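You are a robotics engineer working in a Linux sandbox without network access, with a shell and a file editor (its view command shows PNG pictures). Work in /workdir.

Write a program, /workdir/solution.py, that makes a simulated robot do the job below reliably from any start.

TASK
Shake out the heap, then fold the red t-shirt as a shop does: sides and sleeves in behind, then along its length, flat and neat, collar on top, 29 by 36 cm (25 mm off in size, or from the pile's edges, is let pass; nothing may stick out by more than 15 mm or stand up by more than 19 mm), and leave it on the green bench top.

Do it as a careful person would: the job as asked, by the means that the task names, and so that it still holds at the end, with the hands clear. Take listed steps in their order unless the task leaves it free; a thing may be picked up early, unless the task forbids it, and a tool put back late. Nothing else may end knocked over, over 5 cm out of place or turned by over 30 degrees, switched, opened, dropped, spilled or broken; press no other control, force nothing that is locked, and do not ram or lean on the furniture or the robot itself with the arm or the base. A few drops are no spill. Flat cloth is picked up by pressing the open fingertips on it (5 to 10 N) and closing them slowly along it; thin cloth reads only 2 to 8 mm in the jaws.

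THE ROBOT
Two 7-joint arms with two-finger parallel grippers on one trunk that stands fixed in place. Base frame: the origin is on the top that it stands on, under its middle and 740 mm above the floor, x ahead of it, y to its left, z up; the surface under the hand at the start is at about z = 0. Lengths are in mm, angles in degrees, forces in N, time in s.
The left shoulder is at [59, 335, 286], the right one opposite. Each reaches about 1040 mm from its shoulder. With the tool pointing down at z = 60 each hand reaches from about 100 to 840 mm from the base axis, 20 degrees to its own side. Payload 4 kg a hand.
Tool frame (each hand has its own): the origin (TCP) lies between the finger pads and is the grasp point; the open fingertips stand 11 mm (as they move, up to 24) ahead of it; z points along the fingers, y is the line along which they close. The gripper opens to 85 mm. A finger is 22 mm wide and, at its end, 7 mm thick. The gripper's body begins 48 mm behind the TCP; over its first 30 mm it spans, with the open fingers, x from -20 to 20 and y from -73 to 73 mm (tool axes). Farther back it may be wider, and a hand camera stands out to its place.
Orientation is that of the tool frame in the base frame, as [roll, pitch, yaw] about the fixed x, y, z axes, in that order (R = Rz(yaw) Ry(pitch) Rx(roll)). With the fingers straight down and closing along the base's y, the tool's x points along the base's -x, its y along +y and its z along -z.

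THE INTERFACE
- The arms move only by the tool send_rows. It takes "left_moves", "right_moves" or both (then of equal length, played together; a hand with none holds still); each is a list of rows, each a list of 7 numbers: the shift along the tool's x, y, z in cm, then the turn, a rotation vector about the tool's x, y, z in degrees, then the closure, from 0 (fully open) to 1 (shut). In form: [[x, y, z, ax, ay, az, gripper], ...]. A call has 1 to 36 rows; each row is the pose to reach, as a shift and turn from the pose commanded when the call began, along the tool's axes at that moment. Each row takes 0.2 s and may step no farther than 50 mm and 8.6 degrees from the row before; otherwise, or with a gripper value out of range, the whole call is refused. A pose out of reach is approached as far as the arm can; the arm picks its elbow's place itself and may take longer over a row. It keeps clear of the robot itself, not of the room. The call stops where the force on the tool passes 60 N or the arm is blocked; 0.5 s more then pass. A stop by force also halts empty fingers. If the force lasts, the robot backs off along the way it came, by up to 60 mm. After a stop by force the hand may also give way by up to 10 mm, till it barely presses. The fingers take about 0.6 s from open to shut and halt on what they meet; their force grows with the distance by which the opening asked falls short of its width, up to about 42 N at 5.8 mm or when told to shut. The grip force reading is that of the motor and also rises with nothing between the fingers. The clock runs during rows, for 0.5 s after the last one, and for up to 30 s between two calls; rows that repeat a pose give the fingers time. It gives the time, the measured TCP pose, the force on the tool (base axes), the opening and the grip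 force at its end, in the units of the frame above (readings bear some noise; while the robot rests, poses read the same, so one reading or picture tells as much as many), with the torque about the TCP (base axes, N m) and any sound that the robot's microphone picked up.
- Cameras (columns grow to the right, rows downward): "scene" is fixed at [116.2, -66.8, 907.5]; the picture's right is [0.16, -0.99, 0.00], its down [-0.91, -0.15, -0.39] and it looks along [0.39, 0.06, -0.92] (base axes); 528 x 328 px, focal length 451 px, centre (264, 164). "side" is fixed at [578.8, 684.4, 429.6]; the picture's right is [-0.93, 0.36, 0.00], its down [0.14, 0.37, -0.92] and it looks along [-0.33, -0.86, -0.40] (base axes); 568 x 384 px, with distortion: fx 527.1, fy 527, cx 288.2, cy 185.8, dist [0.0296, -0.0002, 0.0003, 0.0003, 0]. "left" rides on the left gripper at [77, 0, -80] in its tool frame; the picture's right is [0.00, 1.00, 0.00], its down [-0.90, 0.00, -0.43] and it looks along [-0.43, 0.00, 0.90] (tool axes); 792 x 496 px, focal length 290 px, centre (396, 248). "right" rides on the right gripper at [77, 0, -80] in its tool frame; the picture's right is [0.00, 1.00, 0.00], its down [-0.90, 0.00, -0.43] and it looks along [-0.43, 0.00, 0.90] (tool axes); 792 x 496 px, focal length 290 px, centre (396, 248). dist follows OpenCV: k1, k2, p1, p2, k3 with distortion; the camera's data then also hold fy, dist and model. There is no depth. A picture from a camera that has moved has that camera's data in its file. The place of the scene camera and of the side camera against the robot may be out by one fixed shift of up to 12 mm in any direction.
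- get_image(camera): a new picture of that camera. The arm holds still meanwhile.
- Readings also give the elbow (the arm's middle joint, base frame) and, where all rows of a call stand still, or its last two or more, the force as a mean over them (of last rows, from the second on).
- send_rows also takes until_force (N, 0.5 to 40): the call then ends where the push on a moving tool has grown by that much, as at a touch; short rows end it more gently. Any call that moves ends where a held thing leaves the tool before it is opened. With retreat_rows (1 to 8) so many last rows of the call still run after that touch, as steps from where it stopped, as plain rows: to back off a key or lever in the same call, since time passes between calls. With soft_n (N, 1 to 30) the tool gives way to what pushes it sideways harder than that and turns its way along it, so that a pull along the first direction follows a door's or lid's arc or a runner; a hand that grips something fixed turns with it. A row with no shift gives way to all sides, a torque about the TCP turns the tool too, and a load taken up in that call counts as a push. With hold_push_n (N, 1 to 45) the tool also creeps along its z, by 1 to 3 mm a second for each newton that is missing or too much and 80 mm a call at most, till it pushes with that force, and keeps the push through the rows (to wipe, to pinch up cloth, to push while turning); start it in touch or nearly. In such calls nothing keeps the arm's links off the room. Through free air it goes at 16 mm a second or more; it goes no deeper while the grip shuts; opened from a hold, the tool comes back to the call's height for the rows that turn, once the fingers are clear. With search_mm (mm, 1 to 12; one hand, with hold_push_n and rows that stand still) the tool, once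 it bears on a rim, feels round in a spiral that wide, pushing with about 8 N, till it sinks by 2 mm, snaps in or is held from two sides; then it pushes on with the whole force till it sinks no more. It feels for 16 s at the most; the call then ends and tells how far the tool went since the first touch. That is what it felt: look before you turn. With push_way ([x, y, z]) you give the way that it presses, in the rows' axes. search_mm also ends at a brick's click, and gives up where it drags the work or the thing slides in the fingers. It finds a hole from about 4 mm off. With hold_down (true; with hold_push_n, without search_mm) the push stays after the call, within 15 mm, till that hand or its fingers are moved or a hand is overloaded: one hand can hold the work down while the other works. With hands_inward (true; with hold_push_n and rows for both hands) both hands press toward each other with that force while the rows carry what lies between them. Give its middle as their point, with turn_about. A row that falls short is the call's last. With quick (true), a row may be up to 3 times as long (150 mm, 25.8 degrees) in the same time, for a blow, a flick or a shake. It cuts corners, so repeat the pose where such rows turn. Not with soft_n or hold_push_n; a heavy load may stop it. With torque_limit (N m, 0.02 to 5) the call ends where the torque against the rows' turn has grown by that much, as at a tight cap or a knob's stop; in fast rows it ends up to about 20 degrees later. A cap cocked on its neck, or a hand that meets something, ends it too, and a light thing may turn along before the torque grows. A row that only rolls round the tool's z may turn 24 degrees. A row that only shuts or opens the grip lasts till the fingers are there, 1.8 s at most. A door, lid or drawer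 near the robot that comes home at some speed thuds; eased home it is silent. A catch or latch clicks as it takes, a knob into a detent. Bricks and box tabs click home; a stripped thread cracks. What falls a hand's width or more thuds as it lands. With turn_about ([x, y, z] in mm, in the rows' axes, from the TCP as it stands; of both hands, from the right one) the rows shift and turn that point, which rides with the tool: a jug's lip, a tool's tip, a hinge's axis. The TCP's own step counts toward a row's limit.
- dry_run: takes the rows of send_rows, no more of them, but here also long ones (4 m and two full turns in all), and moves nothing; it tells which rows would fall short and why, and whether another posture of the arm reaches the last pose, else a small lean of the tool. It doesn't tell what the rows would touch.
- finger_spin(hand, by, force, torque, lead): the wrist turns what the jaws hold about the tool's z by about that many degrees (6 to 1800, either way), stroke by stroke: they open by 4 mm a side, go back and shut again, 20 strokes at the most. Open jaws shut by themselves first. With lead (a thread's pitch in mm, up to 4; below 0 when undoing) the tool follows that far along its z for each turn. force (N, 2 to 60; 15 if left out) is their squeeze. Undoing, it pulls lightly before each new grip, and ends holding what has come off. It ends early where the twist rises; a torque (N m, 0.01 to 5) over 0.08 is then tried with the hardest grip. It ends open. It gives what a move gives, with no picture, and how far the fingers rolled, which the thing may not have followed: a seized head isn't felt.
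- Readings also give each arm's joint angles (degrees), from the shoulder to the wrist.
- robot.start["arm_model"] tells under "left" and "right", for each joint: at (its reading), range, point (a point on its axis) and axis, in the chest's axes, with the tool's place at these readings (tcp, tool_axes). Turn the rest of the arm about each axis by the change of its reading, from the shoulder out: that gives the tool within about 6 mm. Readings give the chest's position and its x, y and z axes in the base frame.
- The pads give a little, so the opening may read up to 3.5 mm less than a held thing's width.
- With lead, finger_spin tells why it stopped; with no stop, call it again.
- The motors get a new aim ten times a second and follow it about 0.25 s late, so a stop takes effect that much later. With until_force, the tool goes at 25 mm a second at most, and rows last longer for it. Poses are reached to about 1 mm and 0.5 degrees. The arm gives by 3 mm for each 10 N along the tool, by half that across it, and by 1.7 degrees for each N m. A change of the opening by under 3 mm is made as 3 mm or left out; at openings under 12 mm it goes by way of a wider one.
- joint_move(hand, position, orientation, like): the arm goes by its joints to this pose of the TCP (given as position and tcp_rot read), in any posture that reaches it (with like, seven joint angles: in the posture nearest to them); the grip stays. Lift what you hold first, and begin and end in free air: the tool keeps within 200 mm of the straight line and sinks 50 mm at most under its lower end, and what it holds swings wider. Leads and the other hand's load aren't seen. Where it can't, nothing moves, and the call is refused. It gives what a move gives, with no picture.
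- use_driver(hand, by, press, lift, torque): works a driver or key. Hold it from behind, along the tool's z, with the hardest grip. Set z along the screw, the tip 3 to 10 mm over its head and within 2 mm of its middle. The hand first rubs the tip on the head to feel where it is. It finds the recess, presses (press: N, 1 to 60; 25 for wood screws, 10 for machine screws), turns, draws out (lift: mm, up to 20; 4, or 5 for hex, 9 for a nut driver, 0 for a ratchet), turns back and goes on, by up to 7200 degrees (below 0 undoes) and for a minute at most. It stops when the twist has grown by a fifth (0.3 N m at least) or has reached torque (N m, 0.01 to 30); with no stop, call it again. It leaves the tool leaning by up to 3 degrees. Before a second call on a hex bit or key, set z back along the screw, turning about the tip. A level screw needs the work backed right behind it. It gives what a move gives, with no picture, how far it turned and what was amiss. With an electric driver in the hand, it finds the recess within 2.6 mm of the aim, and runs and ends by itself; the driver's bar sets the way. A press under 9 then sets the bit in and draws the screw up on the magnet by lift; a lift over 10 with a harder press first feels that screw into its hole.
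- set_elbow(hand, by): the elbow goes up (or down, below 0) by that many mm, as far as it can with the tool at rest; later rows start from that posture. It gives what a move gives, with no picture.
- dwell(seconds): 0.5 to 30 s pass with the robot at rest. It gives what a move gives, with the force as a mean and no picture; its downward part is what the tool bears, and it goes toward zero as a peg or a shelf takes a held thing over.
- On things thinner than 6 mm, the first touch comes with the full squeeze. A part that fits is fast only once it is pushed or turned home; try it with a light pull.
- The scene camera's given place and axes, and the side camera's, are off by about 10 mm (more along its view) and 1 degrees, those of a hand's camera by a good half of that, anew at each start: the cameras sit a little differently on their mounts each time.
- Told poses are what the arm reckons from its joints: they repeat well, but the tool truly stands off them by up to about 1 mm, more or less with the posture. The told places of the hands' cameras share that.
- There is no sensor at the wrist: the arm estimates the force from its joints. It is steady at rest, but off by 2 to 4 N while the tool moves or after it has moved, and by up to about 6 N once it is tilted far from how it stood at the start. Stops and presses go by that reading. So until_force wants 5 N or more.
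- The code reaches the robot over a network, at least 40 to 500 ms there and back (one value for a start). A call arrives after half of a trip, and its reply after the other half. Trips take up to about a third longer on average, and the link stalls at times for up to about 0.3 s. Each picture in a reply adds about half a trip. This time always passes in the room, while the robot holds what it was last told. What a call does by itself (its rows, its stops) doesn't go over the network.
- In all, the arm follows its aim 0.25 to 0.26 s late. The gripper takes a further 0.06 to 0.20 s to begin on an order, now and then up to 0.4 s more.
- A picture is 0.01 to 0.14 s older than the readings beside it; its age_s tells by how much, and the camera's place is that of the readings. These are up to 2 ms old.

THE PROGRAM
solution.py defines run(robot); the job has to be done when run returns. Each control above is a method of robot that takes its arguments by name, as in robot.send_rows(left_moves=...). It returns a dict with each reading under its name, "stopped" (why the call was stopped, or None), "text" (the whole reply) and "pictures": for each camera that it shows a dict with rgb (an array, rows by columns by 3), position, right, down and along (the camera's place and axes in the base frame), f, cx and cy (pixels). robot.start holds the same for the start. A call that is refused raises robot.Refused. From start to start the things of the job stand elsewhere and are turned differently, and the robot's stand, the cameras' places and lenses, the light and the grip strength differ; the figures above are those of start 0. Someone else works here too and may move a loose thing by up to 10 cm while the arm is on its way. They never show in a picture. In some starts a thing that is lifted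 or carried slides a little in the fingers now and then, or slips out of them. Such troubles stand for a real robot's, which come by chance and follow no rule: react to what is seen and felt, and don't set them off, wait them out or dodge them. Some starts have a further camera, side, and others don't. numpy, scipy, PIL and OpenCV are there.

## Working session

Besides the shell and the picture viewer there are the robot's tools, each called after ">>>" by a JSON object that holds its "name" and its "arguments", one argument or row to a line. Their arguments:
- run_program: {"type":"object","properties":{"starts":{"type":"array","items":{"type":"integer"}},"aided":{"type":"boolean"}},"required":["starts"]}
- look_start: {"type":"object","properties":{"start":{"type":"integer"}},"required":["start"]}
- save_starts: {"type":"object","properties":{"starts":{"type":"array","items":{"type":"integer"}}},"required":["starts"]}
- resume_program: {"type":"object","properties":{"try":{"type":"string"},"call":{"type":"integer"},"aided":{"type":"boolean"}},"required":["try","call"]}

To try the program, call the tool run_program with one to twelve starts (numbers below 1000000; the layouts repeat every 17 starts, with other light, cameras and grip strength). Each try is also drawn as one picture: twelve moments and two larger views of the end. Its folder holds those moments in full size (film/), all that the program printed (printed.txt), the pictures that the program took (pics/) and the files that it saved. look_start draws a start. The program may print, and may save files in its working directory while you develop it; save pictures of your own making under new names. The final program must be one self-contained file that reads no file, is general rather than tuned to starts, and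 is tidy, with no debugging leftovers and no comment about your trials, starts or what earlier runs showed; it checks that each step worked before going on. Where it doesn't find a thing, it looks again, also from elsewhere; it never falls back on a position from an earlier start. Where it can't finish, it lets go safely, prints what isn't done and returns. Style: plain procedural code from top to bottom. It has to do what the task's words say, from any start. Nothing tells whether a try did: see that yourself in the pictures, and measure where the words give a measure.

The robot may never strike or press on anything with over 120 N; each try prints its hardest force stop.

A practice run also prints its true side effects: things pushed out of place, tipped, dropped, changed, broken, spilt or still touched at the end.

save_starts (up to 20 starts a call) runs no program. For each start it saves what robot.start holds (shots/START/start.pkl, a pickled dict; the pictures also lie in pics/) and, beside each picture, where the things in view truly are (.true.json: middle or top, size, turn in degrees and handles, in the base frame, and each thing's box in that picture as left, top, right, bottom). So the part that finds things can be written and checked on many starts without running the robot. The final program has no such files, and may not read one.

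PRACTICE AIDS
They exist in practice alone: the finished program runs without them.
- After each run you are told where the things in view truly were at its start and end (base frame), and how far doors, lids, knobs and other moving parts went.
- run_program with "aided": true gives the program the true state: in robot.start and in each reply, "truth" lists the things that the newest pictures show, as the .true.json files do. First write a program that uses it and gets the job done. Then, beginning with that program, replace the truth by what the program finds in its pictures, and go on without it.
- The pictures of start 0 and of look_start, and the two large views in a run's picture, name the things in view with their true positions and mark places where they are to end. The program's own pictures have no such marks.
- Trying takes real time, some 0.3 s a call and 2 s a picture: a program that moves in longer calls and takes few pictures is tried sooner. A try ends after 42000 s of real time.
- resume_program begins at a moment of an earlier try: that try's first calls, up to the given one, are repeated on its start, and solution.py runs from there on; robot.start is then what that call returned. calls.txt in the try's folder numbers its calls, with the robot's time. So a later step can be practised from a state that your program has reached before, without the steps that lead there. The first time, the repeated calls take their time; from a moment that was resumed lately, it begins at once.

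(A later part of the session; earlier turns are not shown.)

```bash
cd /workdir && cat build.sh && wc -l src/*.py && cat src/a_motion.py src/b_vision.py
```

```text
#!/bin/bash
# dev build -> $1 (default dev_solution.py); "final" strips the DEV lines into solution.py
cd /workdir
if [ "$1" = final ]; then cat src/[a-y]_*.py | grep -v '#DEV$' > solution.py; else cat src/[a-z]_*.py > ${1:-dev_solution.py}; fi
  358 src/a_motion.py
  243 src/b_vision.py
  277 src/c_shirt.py
  203 src/d_hands.py
   84 src/d_plans.py
  298 src/e_steps.py
   48 src/z_dev.py
 1511 total
"""Shake out a heaped t-shirt and fold it as a shop does, with two arms and their hand cameras."""
import contextlib
import itertools

import cv2
import numpy as np
from scipy.optimize import least_squares
from scipy.spatial import cKDTree
from scipy.spatial.transform import Rotation as Rot

HANDS = ("left", "right")
OTHER = {"left": "right", "right": "left"}
SIDE = {"left": 1, "right": -1}
UPPER_ARM, FOREARM, WRIST_TO_TIPS, SHOULDER_HEIGHT = 420.8, 314.3, 331.0, 286.0
# Balls that cover a gripper, its camera and the wrist: tool x, y, z and radius.
HAND_BALLS = np.array([[0, 0, 8, 14], [0, 45, -60, 28], [0, -45, -60, 28], [0, 0, -100, 44], [80, 0, -82, 22],
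                       [-45, 0, -110, 24], [55, 24, -155, 26], [55, -24, -155, 26], [0, 0, -170, 46],
                       [0, 0, -240, 52], [0, 0, -310, 56]], float)
ARM_RADII = np.r_[HAND_BALLS[:, 3], 50, 50, 55, 72, 57, 52, 52]
JOINT_MARGINS, JOINT_WEIGHTS, MOST_RISK = np.array([8, 8, 8, 4, 8, 5, 10]), np.array([1, 1, 1, 3, 1, 1, 1]), 24

# What is known of the robot and the room, and the last readings.
W = {}


class Trouble(Exception):
    """A step did not work out."""


class OutOfReach(Trouble):
    """A step can't be done where the shirt lies."""


def unit(v):
    return np.asarray(v, float) / max(np.linalg.norm(v), 1e-9)


def heading(v):
    return np.degrees(np.arctan2(v[1], v[0]))


def direction(angle):
    return np.array([np.cos(np.radians(angle)), np.sin(np.radians(angle))])


def axes_of(angle):
    """Rows: the direction at this angle, and the one to its left."""
    return np.array([direction(angle), direction(angle + 90)])


def wrap(angle):
    return (angle + 180) % 360 - 180


def at(xy, z):
    return np.array([xy[0], xy[1], z], float)


# ---------------------------------------------------------------- arms
# A hand's state: the place of its fingertips (3), the way in which its camera stands out (yaw), the opening,
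# and its lean (2) beyond the tilt that the arm needs at that place.

def load_arms(start):
    W["arm"], W["shoulder"], W["state"] = {}, {}, {}
    chest = np.array(start["chest position"], float)
    for hand in HANDS:
        model = start["arm_model"][hand]
        axes = np.array([unit(a) for a in model["axis"]])
        points = np.array(model["point"]) + chest
        W["arm"][hand] = dict(at=np.array(model["at"]), limits=np.array(model["range"]).T, axes=axes, points=points,
                              skew=np.array([np.cross(np.eye(3), a) for a in axes]), tcp=model["tcp"] + chest,
                              tool=Rot.from_matrix(np.array(model["tool_axes"]).T).as_matrix())
        W["shoulder"][hand] = points[0, :2]
        sync(hand)


def forward(hand, q):
    """Tool place and axes, and the joints' places and axes, for a stack of postures."""
    arm = W["arm"][hand]
    a = np.radians(q - arm["at"])[..., None, None]
    turns = np.eye(3) + np.sin(a) * arm["skew"] + (1 - np.cos(a)) * (arm["skew"] @ arm["skew"])
    links = np.diff(np.vstack([arm["points"], arm["tcp"]]), axis=0)
    for j in range(1, 7):
        turns[:, j] = turns[:, j - 1] @ turns[:, j]
    ends = arm["points"][0] + np.cumsum((turns @ links[..., None])[..., 0], axis=1)
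    joints = np.concatenate([np.broadcast_to(arm["points"][0], (len(q), 1, 3)), ends[:, :6]], axis=1)
    return ends[:, 6], turns[:, 6] @ arm["tool"], joints, (turns @ arm["axes"][..., None])[..., 0]


def cover(place, turn, joints):
    shoulder, elbow, wrist = joints[:, 1:2], joints[:, 3:4], joints[:, 5:6]
    return np.concatenate([place[:, None] + HAND_BALLS[:, :3] @ turn.transpose(0, 2, 1),
                           wrist + (elbow - wrist) * np.array([.25, .5, .75, 1])[:, None],
                           elbow + (shoulder - elbow) * np.array([.25, .5, .75])[:, None]], axis=1)


def follow(hand, places, turns):
    """Postures that the arm takes along several paths, the balls that cover it, and how far it falls short."""
    low, high = W["arm"][hand]["limits"]
    q = np.tile(np.array(W["reply"][hand + "_joint angles"], float), (len(places), 1))
    place, turn, joints, axes = forward(hand, q)
    postures, balls, short = [], [], []
    for k in range(places.shape[1]):
        for step in range(3):
            d = turns[:, k] @ turn.transpose(0, 2, 1)
            error = np.c_[(places[:, k] - place) / 300, (d - d.transpose(0, 2, 1))[:, [2, 0, 1], [1, 2, 0]] / 2]
            if step == 2:
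                break
            jac = np.concatenate([np.cross(axes, place[:, None] - joints) / 300, axes], axis=2)
            jac = jac * ((q > low) & (q < high) | (step == 0))[..., None]
            dq = jac @ np.linalg.solve(jac.transpose(0, 2, 1) @ jac + 1e-3 * np.eye(6), error[..., None])
            q = np.clip(q + np.clip(np.degrees(dq[..., 0]), -25, 25), low, high)
            place, turn, joints, axes = forward(hand, q)
        postures.append(q)
        balls.append(cover(place, turn, joints))
        short.append(300 * np.linalg.norm(error, axis=1))
    return np.stack(postures, 1), np.stack(balls, 1), np.stack(short, 1)


def tilt_for(hand, places):
    """The least tilt of the fingers (a rotation vector) that leaves the arm at ease and the wrist off the wall."""
    out = places[:, :2] - W["shoulder"][hand]
    reach = np.linalg.norm(out, axis=1)[:, None]
    tilts = np.arange(-35, 120, 1.0)
    a = reach - WRIST_TO_TIPS * np.sin(np.radians(tilts))
    b = places[:, 2:] + WRIST_TO_TIPS * np.cos(np.radians(tilts)) - SHOULDER_HEIGHT
    span = np.hypot(a, b)
    bend = np.arccos(np.clip((span ** 2 - UPPER_ARM ** 2 - FOREARM ** 2) / (2 * UPPER_ARM * FOREARM), -1, 1))
    lift = np.arctan2(a, b) - np.arctan2(FOREARM * np.sin(bend), UPPER_ARM + FOREARM * np.cos(bend))
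    wrist = 180 - tilts - np.degrees(lift + bend)
    strain = ((np.maximum(span - 700, 0) / 3) ** 2 + (np.maximum(275 - span, 0) / 3) ** 2
              + np.maximum(wrist - 100, 0) ** 2 + np.maximum(12 - wrist, 0) ** 2 + (np.maximum(90 - a, 0) / 10) ** 2)
    cost = strain + 2 * np.abs(tilts)
    weight = np.exp(cost.min(1, keepdims=True) - cost)
    tilt = np.c_[out[:, 1], -out[:, 0]] / reach * ((weight * tilts).sum(1) / weight.sum(1))[:, None]
    if "bench" in W:
        back, left = W["bench"]["axes"]
        need = np.clip((places[:, :2] @ back - W["bench"]["wall"] + 130) / 3, -90, 32)
        tilt -= np.maximum(need + tilt @ left, 0)[:, None] * left
    return tilt


def tips_ahead(opening):
    """How far the fingertips stand ahead of the TCP."""
    return 11 + 53 * (np.cos(np.arcsin((opening / 2 - 5.1) / 57)) - 0.755)


def tips_offset(turns, opening):
    """From the TCP to the middle between the fingertips, taken at the height of their lowest corner."""
    axes = turns.as_matrix()
    sag = 8 * np.abs(axes[..., 2, 0:1]) + opening / 2 * np.abs(axes[..., 2, 1:2])
    return axes[..., 2] * tips_ahead(opening) - sag * [0, 0, 1]


def tool_poses(hand, states):
    places, index = np.unique(states[:, :3].round(3), axis=0, return_inverse=True)
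    lean = np.c_[tilt_for(hand, places)[index.ravel()] + states[:, 5:7], np.zeros(len(states))]
    upright = Rot.from_euler("xz", np.c_[np.full(len(states), 180), states[:, 3]], degrees=True)
    turns = Rot.from_rotvec(lean, degrees=True) * upright
    return states[:, :3] - tips_offset(turns, states[:, 4:5]), turns


def azimuth(hand, place):
    return heading(np.asarray(place[:2]) - W["shoulder"][hand])


def sync(hand):
    """Take the hand's state from its readings."""
    reply = W["reply"]
    turn = Rot.from_euler("xyz", reply[hand + "_tcp_rot"], degrees=True)
    z = turn.apply([0, 0, 1])
    opening = W["state"][hand][4] if hand in W["state"] else min(reply[hand + "_gripper_width"], 85)
    place = reply[hand + "_position"] + tips_offset(turn, opening)
    lean = unit(np.cross([0, 0, -1], z)) * np.degrees(np.arccos(np.clip(-z[2], -1, 1)))
    yaw = heading((Rot.from_rotvec(-lean, degrees=True) * turn).apply([1, 0, 0]))
    near = azimuth(hand, place) - SIDE[hand] * reply[hand + "_joint angles"][6]
    W["state"][hand] = np.r_[place, near + wrap(yaw - near), opening, lean[:2] - tilt_for(hand, place[None])[0]]


def place_of(hand):
    return W["state"][hand][:3].copy()


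def pose(place=None, yaw=None, opening=None, lean=None, play=0):
    """A hand's goal; what is left out stays as it is, and the place may shift by about the play if need be."""
    goal = np.r_[np.full(7, np.nan), play]
    for part, value in ((slice(0, 3), place), (3, yaw), (4, opening), (slice(5, 7), lean)):
        if value is not None:
            goal[part] = value
    return goal


# A way is a dict of goals by hand, maybe with a speed or a number of rows.

def goals_of(ways):
    """The present states of both hands, and then their goals in each way."""
    return np.array([[np.r_[W["state"][hand], 0] for hand in HANDS]]
                    + [[way.get(hand, pose()) for hand in HANDS] for way in ways])


def filled(goals):
    states = goals[..., :7].copy()
    for k in range(1, states.shape[-3]):
        states[..., k, :, :] = np.where(np.isnan(states[..., k, :, :]), states[..., k - 1, :, :], states[..., k, :, :])
    return states


def pacing(ways, quick=False, parts=12):
    """For each row that it takes to go through the ways, the share that each of their goals has in it."""
    states, fine = filled(goals_of(ways)), np.linspace(0, 1, parts + 1)
    between = states[:-1, None] + fine[:, None, None] * np.diff(states, axis=0)[:, None]
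    speeds, need = np.array([(way.get("speed", 235), way.get("rows", 1) / parts) for way in ways]).T[..., None]
    for k, hand in enumerate(HANDS):
        places, turns = tool_poses(hand, between[:, :, k].reshape(-1, 7))
        angles = np.r_[np.degrees((turns[:-1].inv() * turns[1:]).magnitude()), 0].reshape(len(ways), -1)[:, :-1]
        lengths = np.linalg.norm(np.diff(places.reshape(len(ways), -1, 3), axis=1), axis=2)
        need = np.maximum(need, np.maximum(angles / (20 if quick else 7.4), 5 * lengths / speeds))
    phases = []
    for k, steps in enumerate(need):
        clock, count = np.r_[0, np.cumsum(steps)], int(np.ceil(steps.sum() - 0.02))
        phases.extend(k + np.interp(np.linspace(0, clock[-1], count + 1)[1:], clock, fine))
    return np.maximum(1 - np.abs(np.array(phases)[:, None] - np.arange(len(ways) + 1)), 0)


def trace(ways, quick=False, parts=12):
    """Row by row states of both hands."""
    return np.tensordot(pacing(ways, quick, parts), filled(goals_of(ways)), 1)


def room_gaps(balls):
    """Least clearance between an arm and the walls, the things past the bench's end, the post and the arms' feet."""
    x, y, z = balls[..., 0], balls[..., 1], balls[..., 2]
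    gaps = np.hypot(x + 0.2 * np.maximum(z - 90, 0), y) - np.where(z < 150, 65, 25)
    for foot in W["shoulder"].values():
        apart = np.hypot(np.hypot(x - foot[0], y - foot[1]), np.maximum(z - SHOULDER_HEIGHT, 0)) - 50
        gaps[..., :-3] = np.minimum(gaps, apart)[..., :-3]
    gaps[..., 1:] = np.minimum(gaps, z)[..., 1:]
    if "bench" in W:
        bench = W["bench"]
        back, left = np.moveaxis(balls[..., :2] @ bench["axes"].T, -1, 0)
        gaps = np.minimum(gaps, np.minimum(bench["wall"] - back, left - bench["right"]))
        for past, height in ((80, 100), (200, 350)):
            gaps = np.minimum(gaps, np.hypot(np.maximum(bench["left"] + past - left, 0), np.maximum(z - height, 0)))
    return (gaps - ARM_RADII).min(-1)


def rehearse(traces):
    """For each row of several traces, by how much (in mm or degrees) the arms would fall short, or come nearer to
    a joint's end, to the room or to each other than is safe. What is too near already counts if it gets nearer."""
    start = np.broadcast_to(goals_of([])[..., :7], (len(traces), 1, 2, 7))
    traces, faults, bodies = np.concatenate([start, traces], axis=1), [], []
    for k, hand in enumerate(HANDS):
        paths, index = np.unique(traces[:, :, k].round(3), axis=0, return_inverse=True)
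        places, turns = tool_poses(hand, paths.reshape(-1, 7))
        shape = paths.shape[:2]
        q, body, short = follow(hand, places.reshape(*shape, 3), turns.as_matrix().reshape(*shape, 3, 3))
        low, high = W["arm"][hand]["limits"]
        ends = np.maximum(JOINT_MARGINS - np.minimum(q - low, high - q), 0) @ JOINT_WEIGHTS
        faults += [fault[index.ravel()] for fault in (2 * short - 3, ends, 16 - room_gaps(body))]
        bodies.append(body[index.ravel()].astype(np.float32))
    squares = [(body ** 2).sum(-1) for body in bodies]
    apart = np.sqrt(np.abs(squares[0][..., None] + squares[1][..., None, :] - 2 * bodies[0] @ bodies[1].swapaxes(2, 3)))
    faults = np.maximum(np.stack(faults + [18 - (apart - ARM_RADII[:, None] - ARM_RADII).min((2, 3))], -1), 0)
    return np.maximum(faults[:, 1:] - faults[:, :1], 0)


def ease(ways):
    """Turn and lean the hands, and shift the goals that have play, as little as lets the arms get through.

    Gives the new ways, the risk that is left, and a measure of how much was changed.
    """
    goals, shares = goals_of(ways), pacing(ways)
    states, give = filled(goals), np.zeros(goals.shape)
    travelled = np.linalg.norm(np.diff(states[..., :2], axis=0), axis=-1)
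    free = np.maximum(np.minimum(travelled / 100, 1), states[1:, :, 2] > 150) * ~np.isnan(goals[1:, :, :7]).all(-1)
    give[1:, :, [3, 5, 6]] = (free * (free > 0.3))[..., None] * [12, 8, 8]
    give[..., :2], give[..., 2] = goals[..., 7:] / 5, np.minimum(goals[..., 7], states[..., 2] - 100) / 5
    pressing = (states[..., 2] < 4) & (states[..., 4] > 0)
    tilts = np.stack([tilt_for(hand, states[:, k, :3]) for k, hand in enumerate(HANDS)], 1)

    def outcome(xs):
        change = np.zeros((len(xs),) + goals.shape)
        change[:, give > 0] = xs * give[give > 0]
        turned = np.cumsum(change[..., :7] * [0, 0, 0, 1, 0, 1, 1], axis=1)
        varied = filled(goals + change * (np.arange(8) < 3)) + turned
        faults = rehearse(np.einsum("rk,nkhs->nrhs", shares, varied))
        askew = ((tilts + varied[..., 5:7]) * np.moveaxis(direction(varied[..., 3]), 0, -1)).sum(-1)[:, pressing]
        aslant = np.maximum(np.linalg.norm(varied[:, 1:, :, 5:7], axis=-1) - 20, 0).reshape(len(xs), -1)
        strain = np.c_[xs, (turned[..., [3, 5, 6]] / [20, 12, 12]).reshape(len(xs), -1), 1.5 * askew, aslant / 3]
        return varied, faults, strain

    def errors(xs):
        _, faults, strain = outcome(xs)
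        return np.c_[faults.reshape(len(xs), -1), strain]

    def slopes(x):
        tried = errors(x + 0.1 * np.eye(len(x) + 1, len(x), -1))
        return (tried[1:] - tried[0]).T / 0.1
< truncated lines 312-344 >
...nd, np.vstack([W["state"][hand], states]))
            back = turns[0].inv()
            call[hand + "_moves"] = np.c_[back.apply(places[1:] - places[0]) / 10,
                                          (back * turns[1:]).as_rotvec(degrees=True),
                                          np.clip(1 - states[:, 4] / 85, 0, 1)].tolist()
            ends[hand] = states[-1].copy(), places[-1]
        reply = W["reply"] = W["robot"].send_rows(**call, **options)
        missed = 0
        for hand, (state, place) in ends.items():
            if not reply["stopped"]:
                W["state"][hand] = state
            elif reply[hand + "_gripper_width"] > 16 or W["state"][hand][4] > 0:
                W["state"][hand][4] = min(reply[hand + "_gripper_width"], 85)
            miss = np.linalg.norm(place - reply[hand + "_position"])
            missed = max(missed, miss)
            if reply["stopped"] or miss > 15 or miss > 5 and state[2] > 100 and state[4] > 0:
                sync(hand)
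        report(call, options, missed)  #DEV
        if reply["stopped"] or missed > 30:
            raise Trouble(reply["stopped"] or "an arm fell short")


def move(*ways, quick=False):
    ways, risk, strain = ease(ways)
    log("risk", round(risk), "strain", round(strain, 1), why(ways)) if risk > 2 or strain > 1 else None  #DEV
    if risk > MOST_RISK:
        raise Trouble("the way is not free")
    play(trace(ways, quick, 96), **({"quick": True} if quick else {}))


# ---------------------------------------------------------------- pictures

CELL = 2.0
CORNER = np.array([-400.0, -1100.0])
GRID = np.stack(np.meshgrid(CORNER[0] + CELL * np.arange(700), CORNER[1] + CELL * np.arange(1100), indexing="ij"),
                -1).astype(np.float32)


def shoot(camera):
    return labelled(W["robot"].get_image(camera=camera)["pictures"][camera], camera)


def labelled(picture, camera):
    """A picture with its camera's name and the pixels that the hand's own fingers leave free."""
    free = np.ones(np.shape(picture["rgb"])[:2], np.uint8)
    if camera in HANDS:
        half, tips = W["state"][camera][4] / 2, tips_ahead(W["state"][camera][4]) + 4
        for side in (1, -1):
            finger = np.array([(-14, half - 5, tips), (-14, half + 11, tips), (14, half - 5, tips - 10),
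                               (16, half + 27, -24), (22, half + 60, -50), (40, half - 12, -40)]) * [1, side, 1]
            seen = (finger - [77, 0, -80]) @ np.array([[0, 1, 0], [-0.902, 0, -0.431], [-0.431, 0, 0.902]]).T
            pixels = [picture["cx"], picture["cy"]] + picture["f"] * seen[:, :2] / seen[:, 2:]
            cv2.fillConvexPoly(free, cv2.convexHull(pixels.astype(np.int32)), 0)
        free[int(picture["cy"] + 0.74 * picture["f"]):] = 0
    return dict(picture, name=camera, free=free > 0)


def camera_of(picture, fix=None):
    """The camera's place and its axes (columns), set right by what the survey found."""
    axes = np.array([picture[k] for k in ("right", "down", "along")], float).T
    if fix is None:
        fix = W["fix"].get(picture["name"], np.zeros(6))
    return picture["position"] + axes @ fix[:3], axes @ Rot.from_rotvec(fix[3:], degrees=True).as_matrix()


def to_bench(picture, pixels, fix=None):
    """Where the rays through these pixels meet the bench top, and how long they are."""
    place, axes = camera_of(picture, fix)
    rays = np.c_[(pixels + 0.5 - [picture["cx"], picture["cy"]]) / picture["f"], np.ones(len(pixels))] @ axes.T
    depth = place[2] / np.maximum(-rays[:, 2], 0.05)
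    return place[:2] + rays[:, :2] * depth[:, None], depth * np.linalg.norm(rays, axis=1)


def sample(picture, image, points, height):
    """An image's values at points of a level plane; zero where the camera doesn't see them."""
    place, axes = camera_of(picture)
    seen = points @ axes[:2].astype(np.float32) + ((at((0, 0), height) - place) @ axes).astype(np.float32)
    scale = np.float32(picture["f"]) / np.maximum(seen[..., 2], 1e-3)
    return cv2.remap(image, (seen[..., 0] * scale + np.float32(picture["cx"] - 0.5)).clip(-9, 9999),
                     (seen[..., 1] * scale + np.float32(picture["cy"] - 0.5)).clip(-9, 9999), cv2.INTER_LINEAR)


def colours(picture):
    """Masks of the red cloth, the green top and brown wood."""
    rgb = cv2.GaussianBlur(np.asarray(picture["rgb"], np.float32), (0, 0), 0.7) + 4
    red, blue = np.log(rgb[..., 0] / rgb[..., 1]), np.log(rgb[..., 2] / rgb[..., 1])
    if picture["name"] not in W["cast"]:
        greenish = (red < -0.1) & (blue < -0.05) & (rgb[..., 1] > 35) & picture["free"]
        if greenish.sum() > 2000:
            W["cast"][picture["name"]] = np.median(red[greenish]), np.median(blue[greenish])
    top_red, top_blue = W["cast"].get(picture["name"], (-0.35, -0.3))
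    red, blue = red - top_red, blue - top_blue
    warm = (red > 0.65) & picture["free"]
    cloth = warm & (blue > -0.14) & (blue + 0.9 * red > 0.67)
    return cloth, (red < 0.14) & (np.abs(blue) < 0.16) & (rgb[..., 1] > 20) & picture["free"], warm & ~cloth


def cell_of(points):
    index = np.round((np.asarray(points) - CORNER) / CELL).astype(int)
    return index[..., 0].clip(0, GRID.shape[0] - 1), index[..., 1].clip(0, GRID.shape[1] - 1)


def disc(radius):
    return cv2.getStructuringElement(cv2.MORPH_ELLIPSE, (2 * int(radius / CELL) + 1,) * 2)


def evidence(pictures, points=GRID, height=2.0):
    """For each picture and each cell of the bench, how much it shows cloth and how much bare top."""
    seen = []
    for picture in pictures:
        red, green, wood = colours(picture)
        seen.append(sample(picture, np.dstack([red, green | wood]).astype(np.float32), points, height))
    return np.moveaxis(seen, -1, 0)


def shirt_mask(pictures, footprint=False, height=2.0):
    """The shirt as seen from above; with footprint, only where no picture shows the bare top."""
    cloth, bare = evidence(pictures, GRID, height)
    if footprint:
        mask = (cloth.max(0) > 0.5) & (bare.max(0) < 0.5)
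    else:
        near = np.array([1 / np.maximum(((GRID - np.float32(p["position"][:2])) ** 2).sum(-1) + p["position"][2] ** 2,
                                        1) ** 2 for p in pictures])
        mask = (((cloth - bare) * near).sum(0) > 0) & (cloth.max(0) > 0.3)
    mask = cv2.morphologyEx((mask & W["area"]).astype(np.uint8), cv2.MORPH_OPEN, disc(3))
    mask |= cv2.morphologyEx(mask, cv2.MORPH_CLOSE, disc(30)) & ((cloth + bare).max(0) < 0.3)
    count, labels, stats, _ = cv2.connectedComponentsWithStats(cv2.morphologyEx(mask, cv2.MORPH_CLOSE, disc(4)))
    on_bench = np.bincount(labels[W["top"]], minlength=count)[1:]
    if count < 2 or on_bench.max() * CELL ** 2 < 1000:
        return None
    outer = cv2.findContours((labels == 1 + on_bench.argmax()).astype(np.uint8), cv2.RETR_EXTERNAL,
                             cv2.CHAIN_APPROX_NONE)[0]
    return cv2.drawContours(np.zeros_like(mask), outer, 0, 1, -1)


def outline_of(mask):
    contour = max(cv2.findContours(mask, cv2.RETR_EXTERNAL, cv2.CHAIN_APPROX_NONE)[0], key=len)
    return CORNER + CELL * contour[:, 0, ::-1]


# ---------------------------------------------------------------- the room

def green_rim(picture):
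    """Pixels on the rim of the green top, the rim's direction at each, and some pixels from its inside."""
    green = cv2.morphologyEx(colours(picture)[1].astype(np.uint8), cv2.MORPH_OPEN, np.ones((7, 7)))
    count, labels, stats, _ = cv2.connectedComponentsWithStats(green)
    green = ((stats[:, cv2.CC_STAT_AREA] > 5000)[labels] & (green > 0)).astype(np.uint8)
    rim = cv2.morphologyEx(green, cv2.MORPH_GRADIENT, np.ones((3, 3)))
    rim &= cv2.erode(picture["free"].astype(np.uint8), np.ones((13, 13)), borderValue=0)
    rows, columns = [index[::5] for index in np.nonzero(rim)]
    slope = np.gradient(cv2.GaussianBlur(green.astype(np.float32), (0, 0), 4))
    along = np.c_[slope[0][rows, columns], -slope[1][rows, columns]]
    along /= np.maximum(np.linalg.norm(along, axis=1, keepdims=True), 1e-9)
    return np.c_[columns, rows].astype(float), along, 4.0 * np.argwhere(green[::4, ::4])[:, ::-1]


def fit_bench(pictures):
    """Fit a rectangle to the green top, and with it the small errors of the two hand cameras."""
    rims, alongs, insides = zip(*[green_rim(p) for p in pictures])
    rim, length = map(np.concatenate, zip(*[to_bench(p, r) for p, r in zip(pictures, rims)]))
    step = np.vstack([to_bench(p, r + a)[0] for p, r, a in zip(pictures, rims, alongs)]) - rim
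    outward, weight = np.degrees(np.arctan2(step[:, 0], -step[:, 1])), 600 / length * (length < 1400)
    inside, far = map(np.concatenate, zip(*[to_bench(p, i[::7]) for p, i in zip(pictures, insides)]))
    inside = np.unique(np.round(inside[far < 1400] / 20), axis=0) * 20

    def edges(angle):
        """The places of the front, back, right and left edges if the top is turned so, and the votes for them."""
        found = []
        for out, facing in zip(np.kron(axes_of(angle), [[-1], [1]]), (180, 0, -90, 90)):
            bins = ((rim @ out + 2000) / 5).astype(int).clip(0, 800)
            votes = np.bincount(bins, (np.abs(wrap(outward - angle - facing)) < 10) * (weight > 0), 801)
            votes = np.convolve(votes[:800], [1, 2, 3, 3, 3, 2, 1], "same")
            nearest, farthest = np.percentile(inside @ out, [94, 99.7])
            votes[:int((nearest + 2000) / 5)] = 0
            found.append((5 * votes.argmax() - 1997.5 if votes.max() > 250 else farthest, votes.max()))
        return np.array(found).T * [[-1, 1, -1, 1], [1, 1, 1, 1]]

    angle = max(np.arange(-45, 45, 1.0), key=lambda angle: edges(angle)[1].sum())
    if np.diff(edges(angle)[0]) @ [1, 0, -1] > 0:
        angle -= 90 * np.sign(angle)
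    guess = np.r_[angle, edges(angle)[0], np.zeros(12)]
    spread = np.r_[5, [40] * 4, [4, 4, 9, 0.5, 0.5, 0.5] * 2]
    side = np.abs(wrap(outward[:, None] - angle - [180, 0, -90, 90])).argmin(1)
    weight *= (np.abs((outward - angle + 45) % 90 - 45) < 12) & (edges(angle)[1][side] > 250)

    def gaps(x):
        points = np.vstack([to_bench(p, r, x[5:].reshape(2, 6)[HANDS.index(p["name"])])[0]
                            for p, r in zip(pictures, rims)]) @ axes_of(x[0]).T
        return points[np.arange(len(side)), side // 2] - x[1 + side]

    x = guess
    for gate in (25, 12, 6):
        trust = weight * (np.abs(gaps(x)) * weight < gate) / 4
        x = least_squares(lambda x: np.r_[gaps(x) * trust, (x - guess) / spread], x,
                          loss="soft_l1", f_scale=0.5, x_scale=spread, max_nfev=12).x
    log("bench", x.round(2).tolist(), I(edges(angle)[1]), np.bincount(side[trust > 0]), np.abs(gaps(x)[trust > 0]).mean().round(2))  #DEV
    W["fix"] = dict(zip(HANDS, x[5:].reshape(2, 6)))
    W["bench"] = dict(angle=x[0], axes=axes_of(x[0]), front=x[1], wall=x[2], right=x[3], left=x[4])
    for hand in HANDS:
        sync(hand)


def map_room(pictures):
    """Mark the bench top, and for each cell how far it is from anything on which cloth can't lie."""
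    bench = W["bench"]
    back, left = np.moveaxis(GRID @ bench["axes"].T, -1, 0)
    strip = (back > bench["front"]) & (back < bench["wall"]) & (left > bench["right"])
    W["top"], W["area"] = strip & (left < bench["left"]), strip & (left < bench["left"] + 85)
    cloth, bare = evidence(pictures)
    seen = np.max([sample(p, p["free"].astype(np.float32), GRID, 2.0) for p in pictures], axis=0) > 0.5
    free = (((cloth + bare).max(0) > 0.5) | W["top"] & ~seen) & strip & (left < bench["left"] + 60)
    free = cv2.morphologyEx(free.astype(np.uint8), cv2.MORPH_CLOSE, disc(12))
    _, labels, stats, _ = cv2.connectedComponentsWithStats(1 - free)
    free[(stats[:, cv2.CC_STAT_AREA] * CELL ** 2 < 5000)[labels]] = 1
    for foot in (*W["shoulder"].values(), (0, 0)):
        taken = np.linalg.norm(GRID - np.float32(foot), axis=-1) < 50
        free[taken], W["area"][taken] = 0, False
    W["room"] = CELL * (cv2.distanceTransform(free, cv2.DIST_L2, 5) - cv2.distanceTransform(1 - free, cv2.DIST_L2, 5))


def reposture(hand, state):
    """Take a hand to this state by the arm's joints, into a posture with the elbow up."""
    (place,), turn = tool_poses(hand, state[None, :7])
    out = azimuth(hand, state)
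    like = [-SIDE[hand] * out, 18, 0, 58, 0, 98, SIDE[hand] * wrap(out - state[3])]
    with contextlib.suppress(W["robot"].Refused):
        W["reply"] = W["robot"].joint_move(hand=hand, position=place.tolist(), like=np.array(like).tolist(),
                                           orientation=turn.as_euler("xyz", degrees=True)[0].tolist())
    log("joint_move", hand, I(state), I(W["reply"][hand + "_joint angles"]), W["reply"]["clock"])  #DEV
    sync(hand)


def raise_elbows(drift=25):
    """Bring an elbow that has drifted sideways back up."""
    for hand in HANDS:
        angles = W["reply"][hand + "_joint angles"]
        if drift < abs(angles[2]) < 110 and angles[1] > 11:
            W["reply"] = W["robot"].set_elbow(hand=hand, by=100)
            log("elbow", hand, I(angles), I(W["reply"][hand + "_joint angles"]), W["reply"]["clock"])  #DEV
            sync(hand)
        angles = W["reply"][hand + "_joint angles"]
        if abs(angles[2]) > (85 if angles[1] > 0 else 45) and W["state"][hand][4] > 0:
            reposture(hand, W["state"][hand])


def survey():
    """Look round from two spots well inside the green top; gives the pictures."""
    pictures = [labelled(W["reply"]["pictures"][hand], hand) for hand in HANDS]
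    green = np.vstack([to_bench(p, green_rim(p)[2])[0] for p in pictures] + list(W["shoulder"].values()))
    hull = cv2.convexHull(green[np.linalg.norm(green, axis=1) < 1300].astype(np.float32))
    spots, merits = {}, {}
    for hand in HANDS:
        reach, angle = np.array(list(itertools.product(range(310, 471, 20), range(-70, 71, 5)))).T
        spots[hand] = W["shoulder"][hand] + (reach * direction(angle)).T
        inside = [cv2.pointPolygonTest(hull, tuple(p), True) for p in spots[hand]]
        merits[hand] = (2 * np.minimum(inside, 165) + 0.2 * reach - 0.3 * np.abs(angle)
                        - 0.03 * np.linalg.norm(spots[hand] - place_of(hand)[:2], axis=1))
    apart = (spots["left"][:, None] - spots["right"]) @ unit(place_of("left") - place_of("right"))[:2]
    merit = merits["left"][:, None] + merits["right"] + np.minimum(apart, 320)
    spots = {hand: spots[hand][k] for hand, k in zip(HANDS, np.unravel_index(merit.argmax(), merit.shape))}
    log("perch", spots)  #DEV
    ahead = np.mean([azimuth(hand, spots[hand]) for hand in HANDS])
    move({hand: pose(at(spots[hand], 250), opening=85, lean=(0, 0)) for hand in HANDS},
         {hand: pose(yaw=ahead) for hand in HANDS})
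    raise_elbows()
    for turn, height in ((80, 380), (-80, 380), (0, 380)):
        move({hand: pose(at(spots[hand], height), ahead + turn) for hand in HANDS})
        pictures += [shoot(hand) for hand in HANDS]
    fit_bench(pictures)
    map_room(pictures)
    return pictures[-6:]
```

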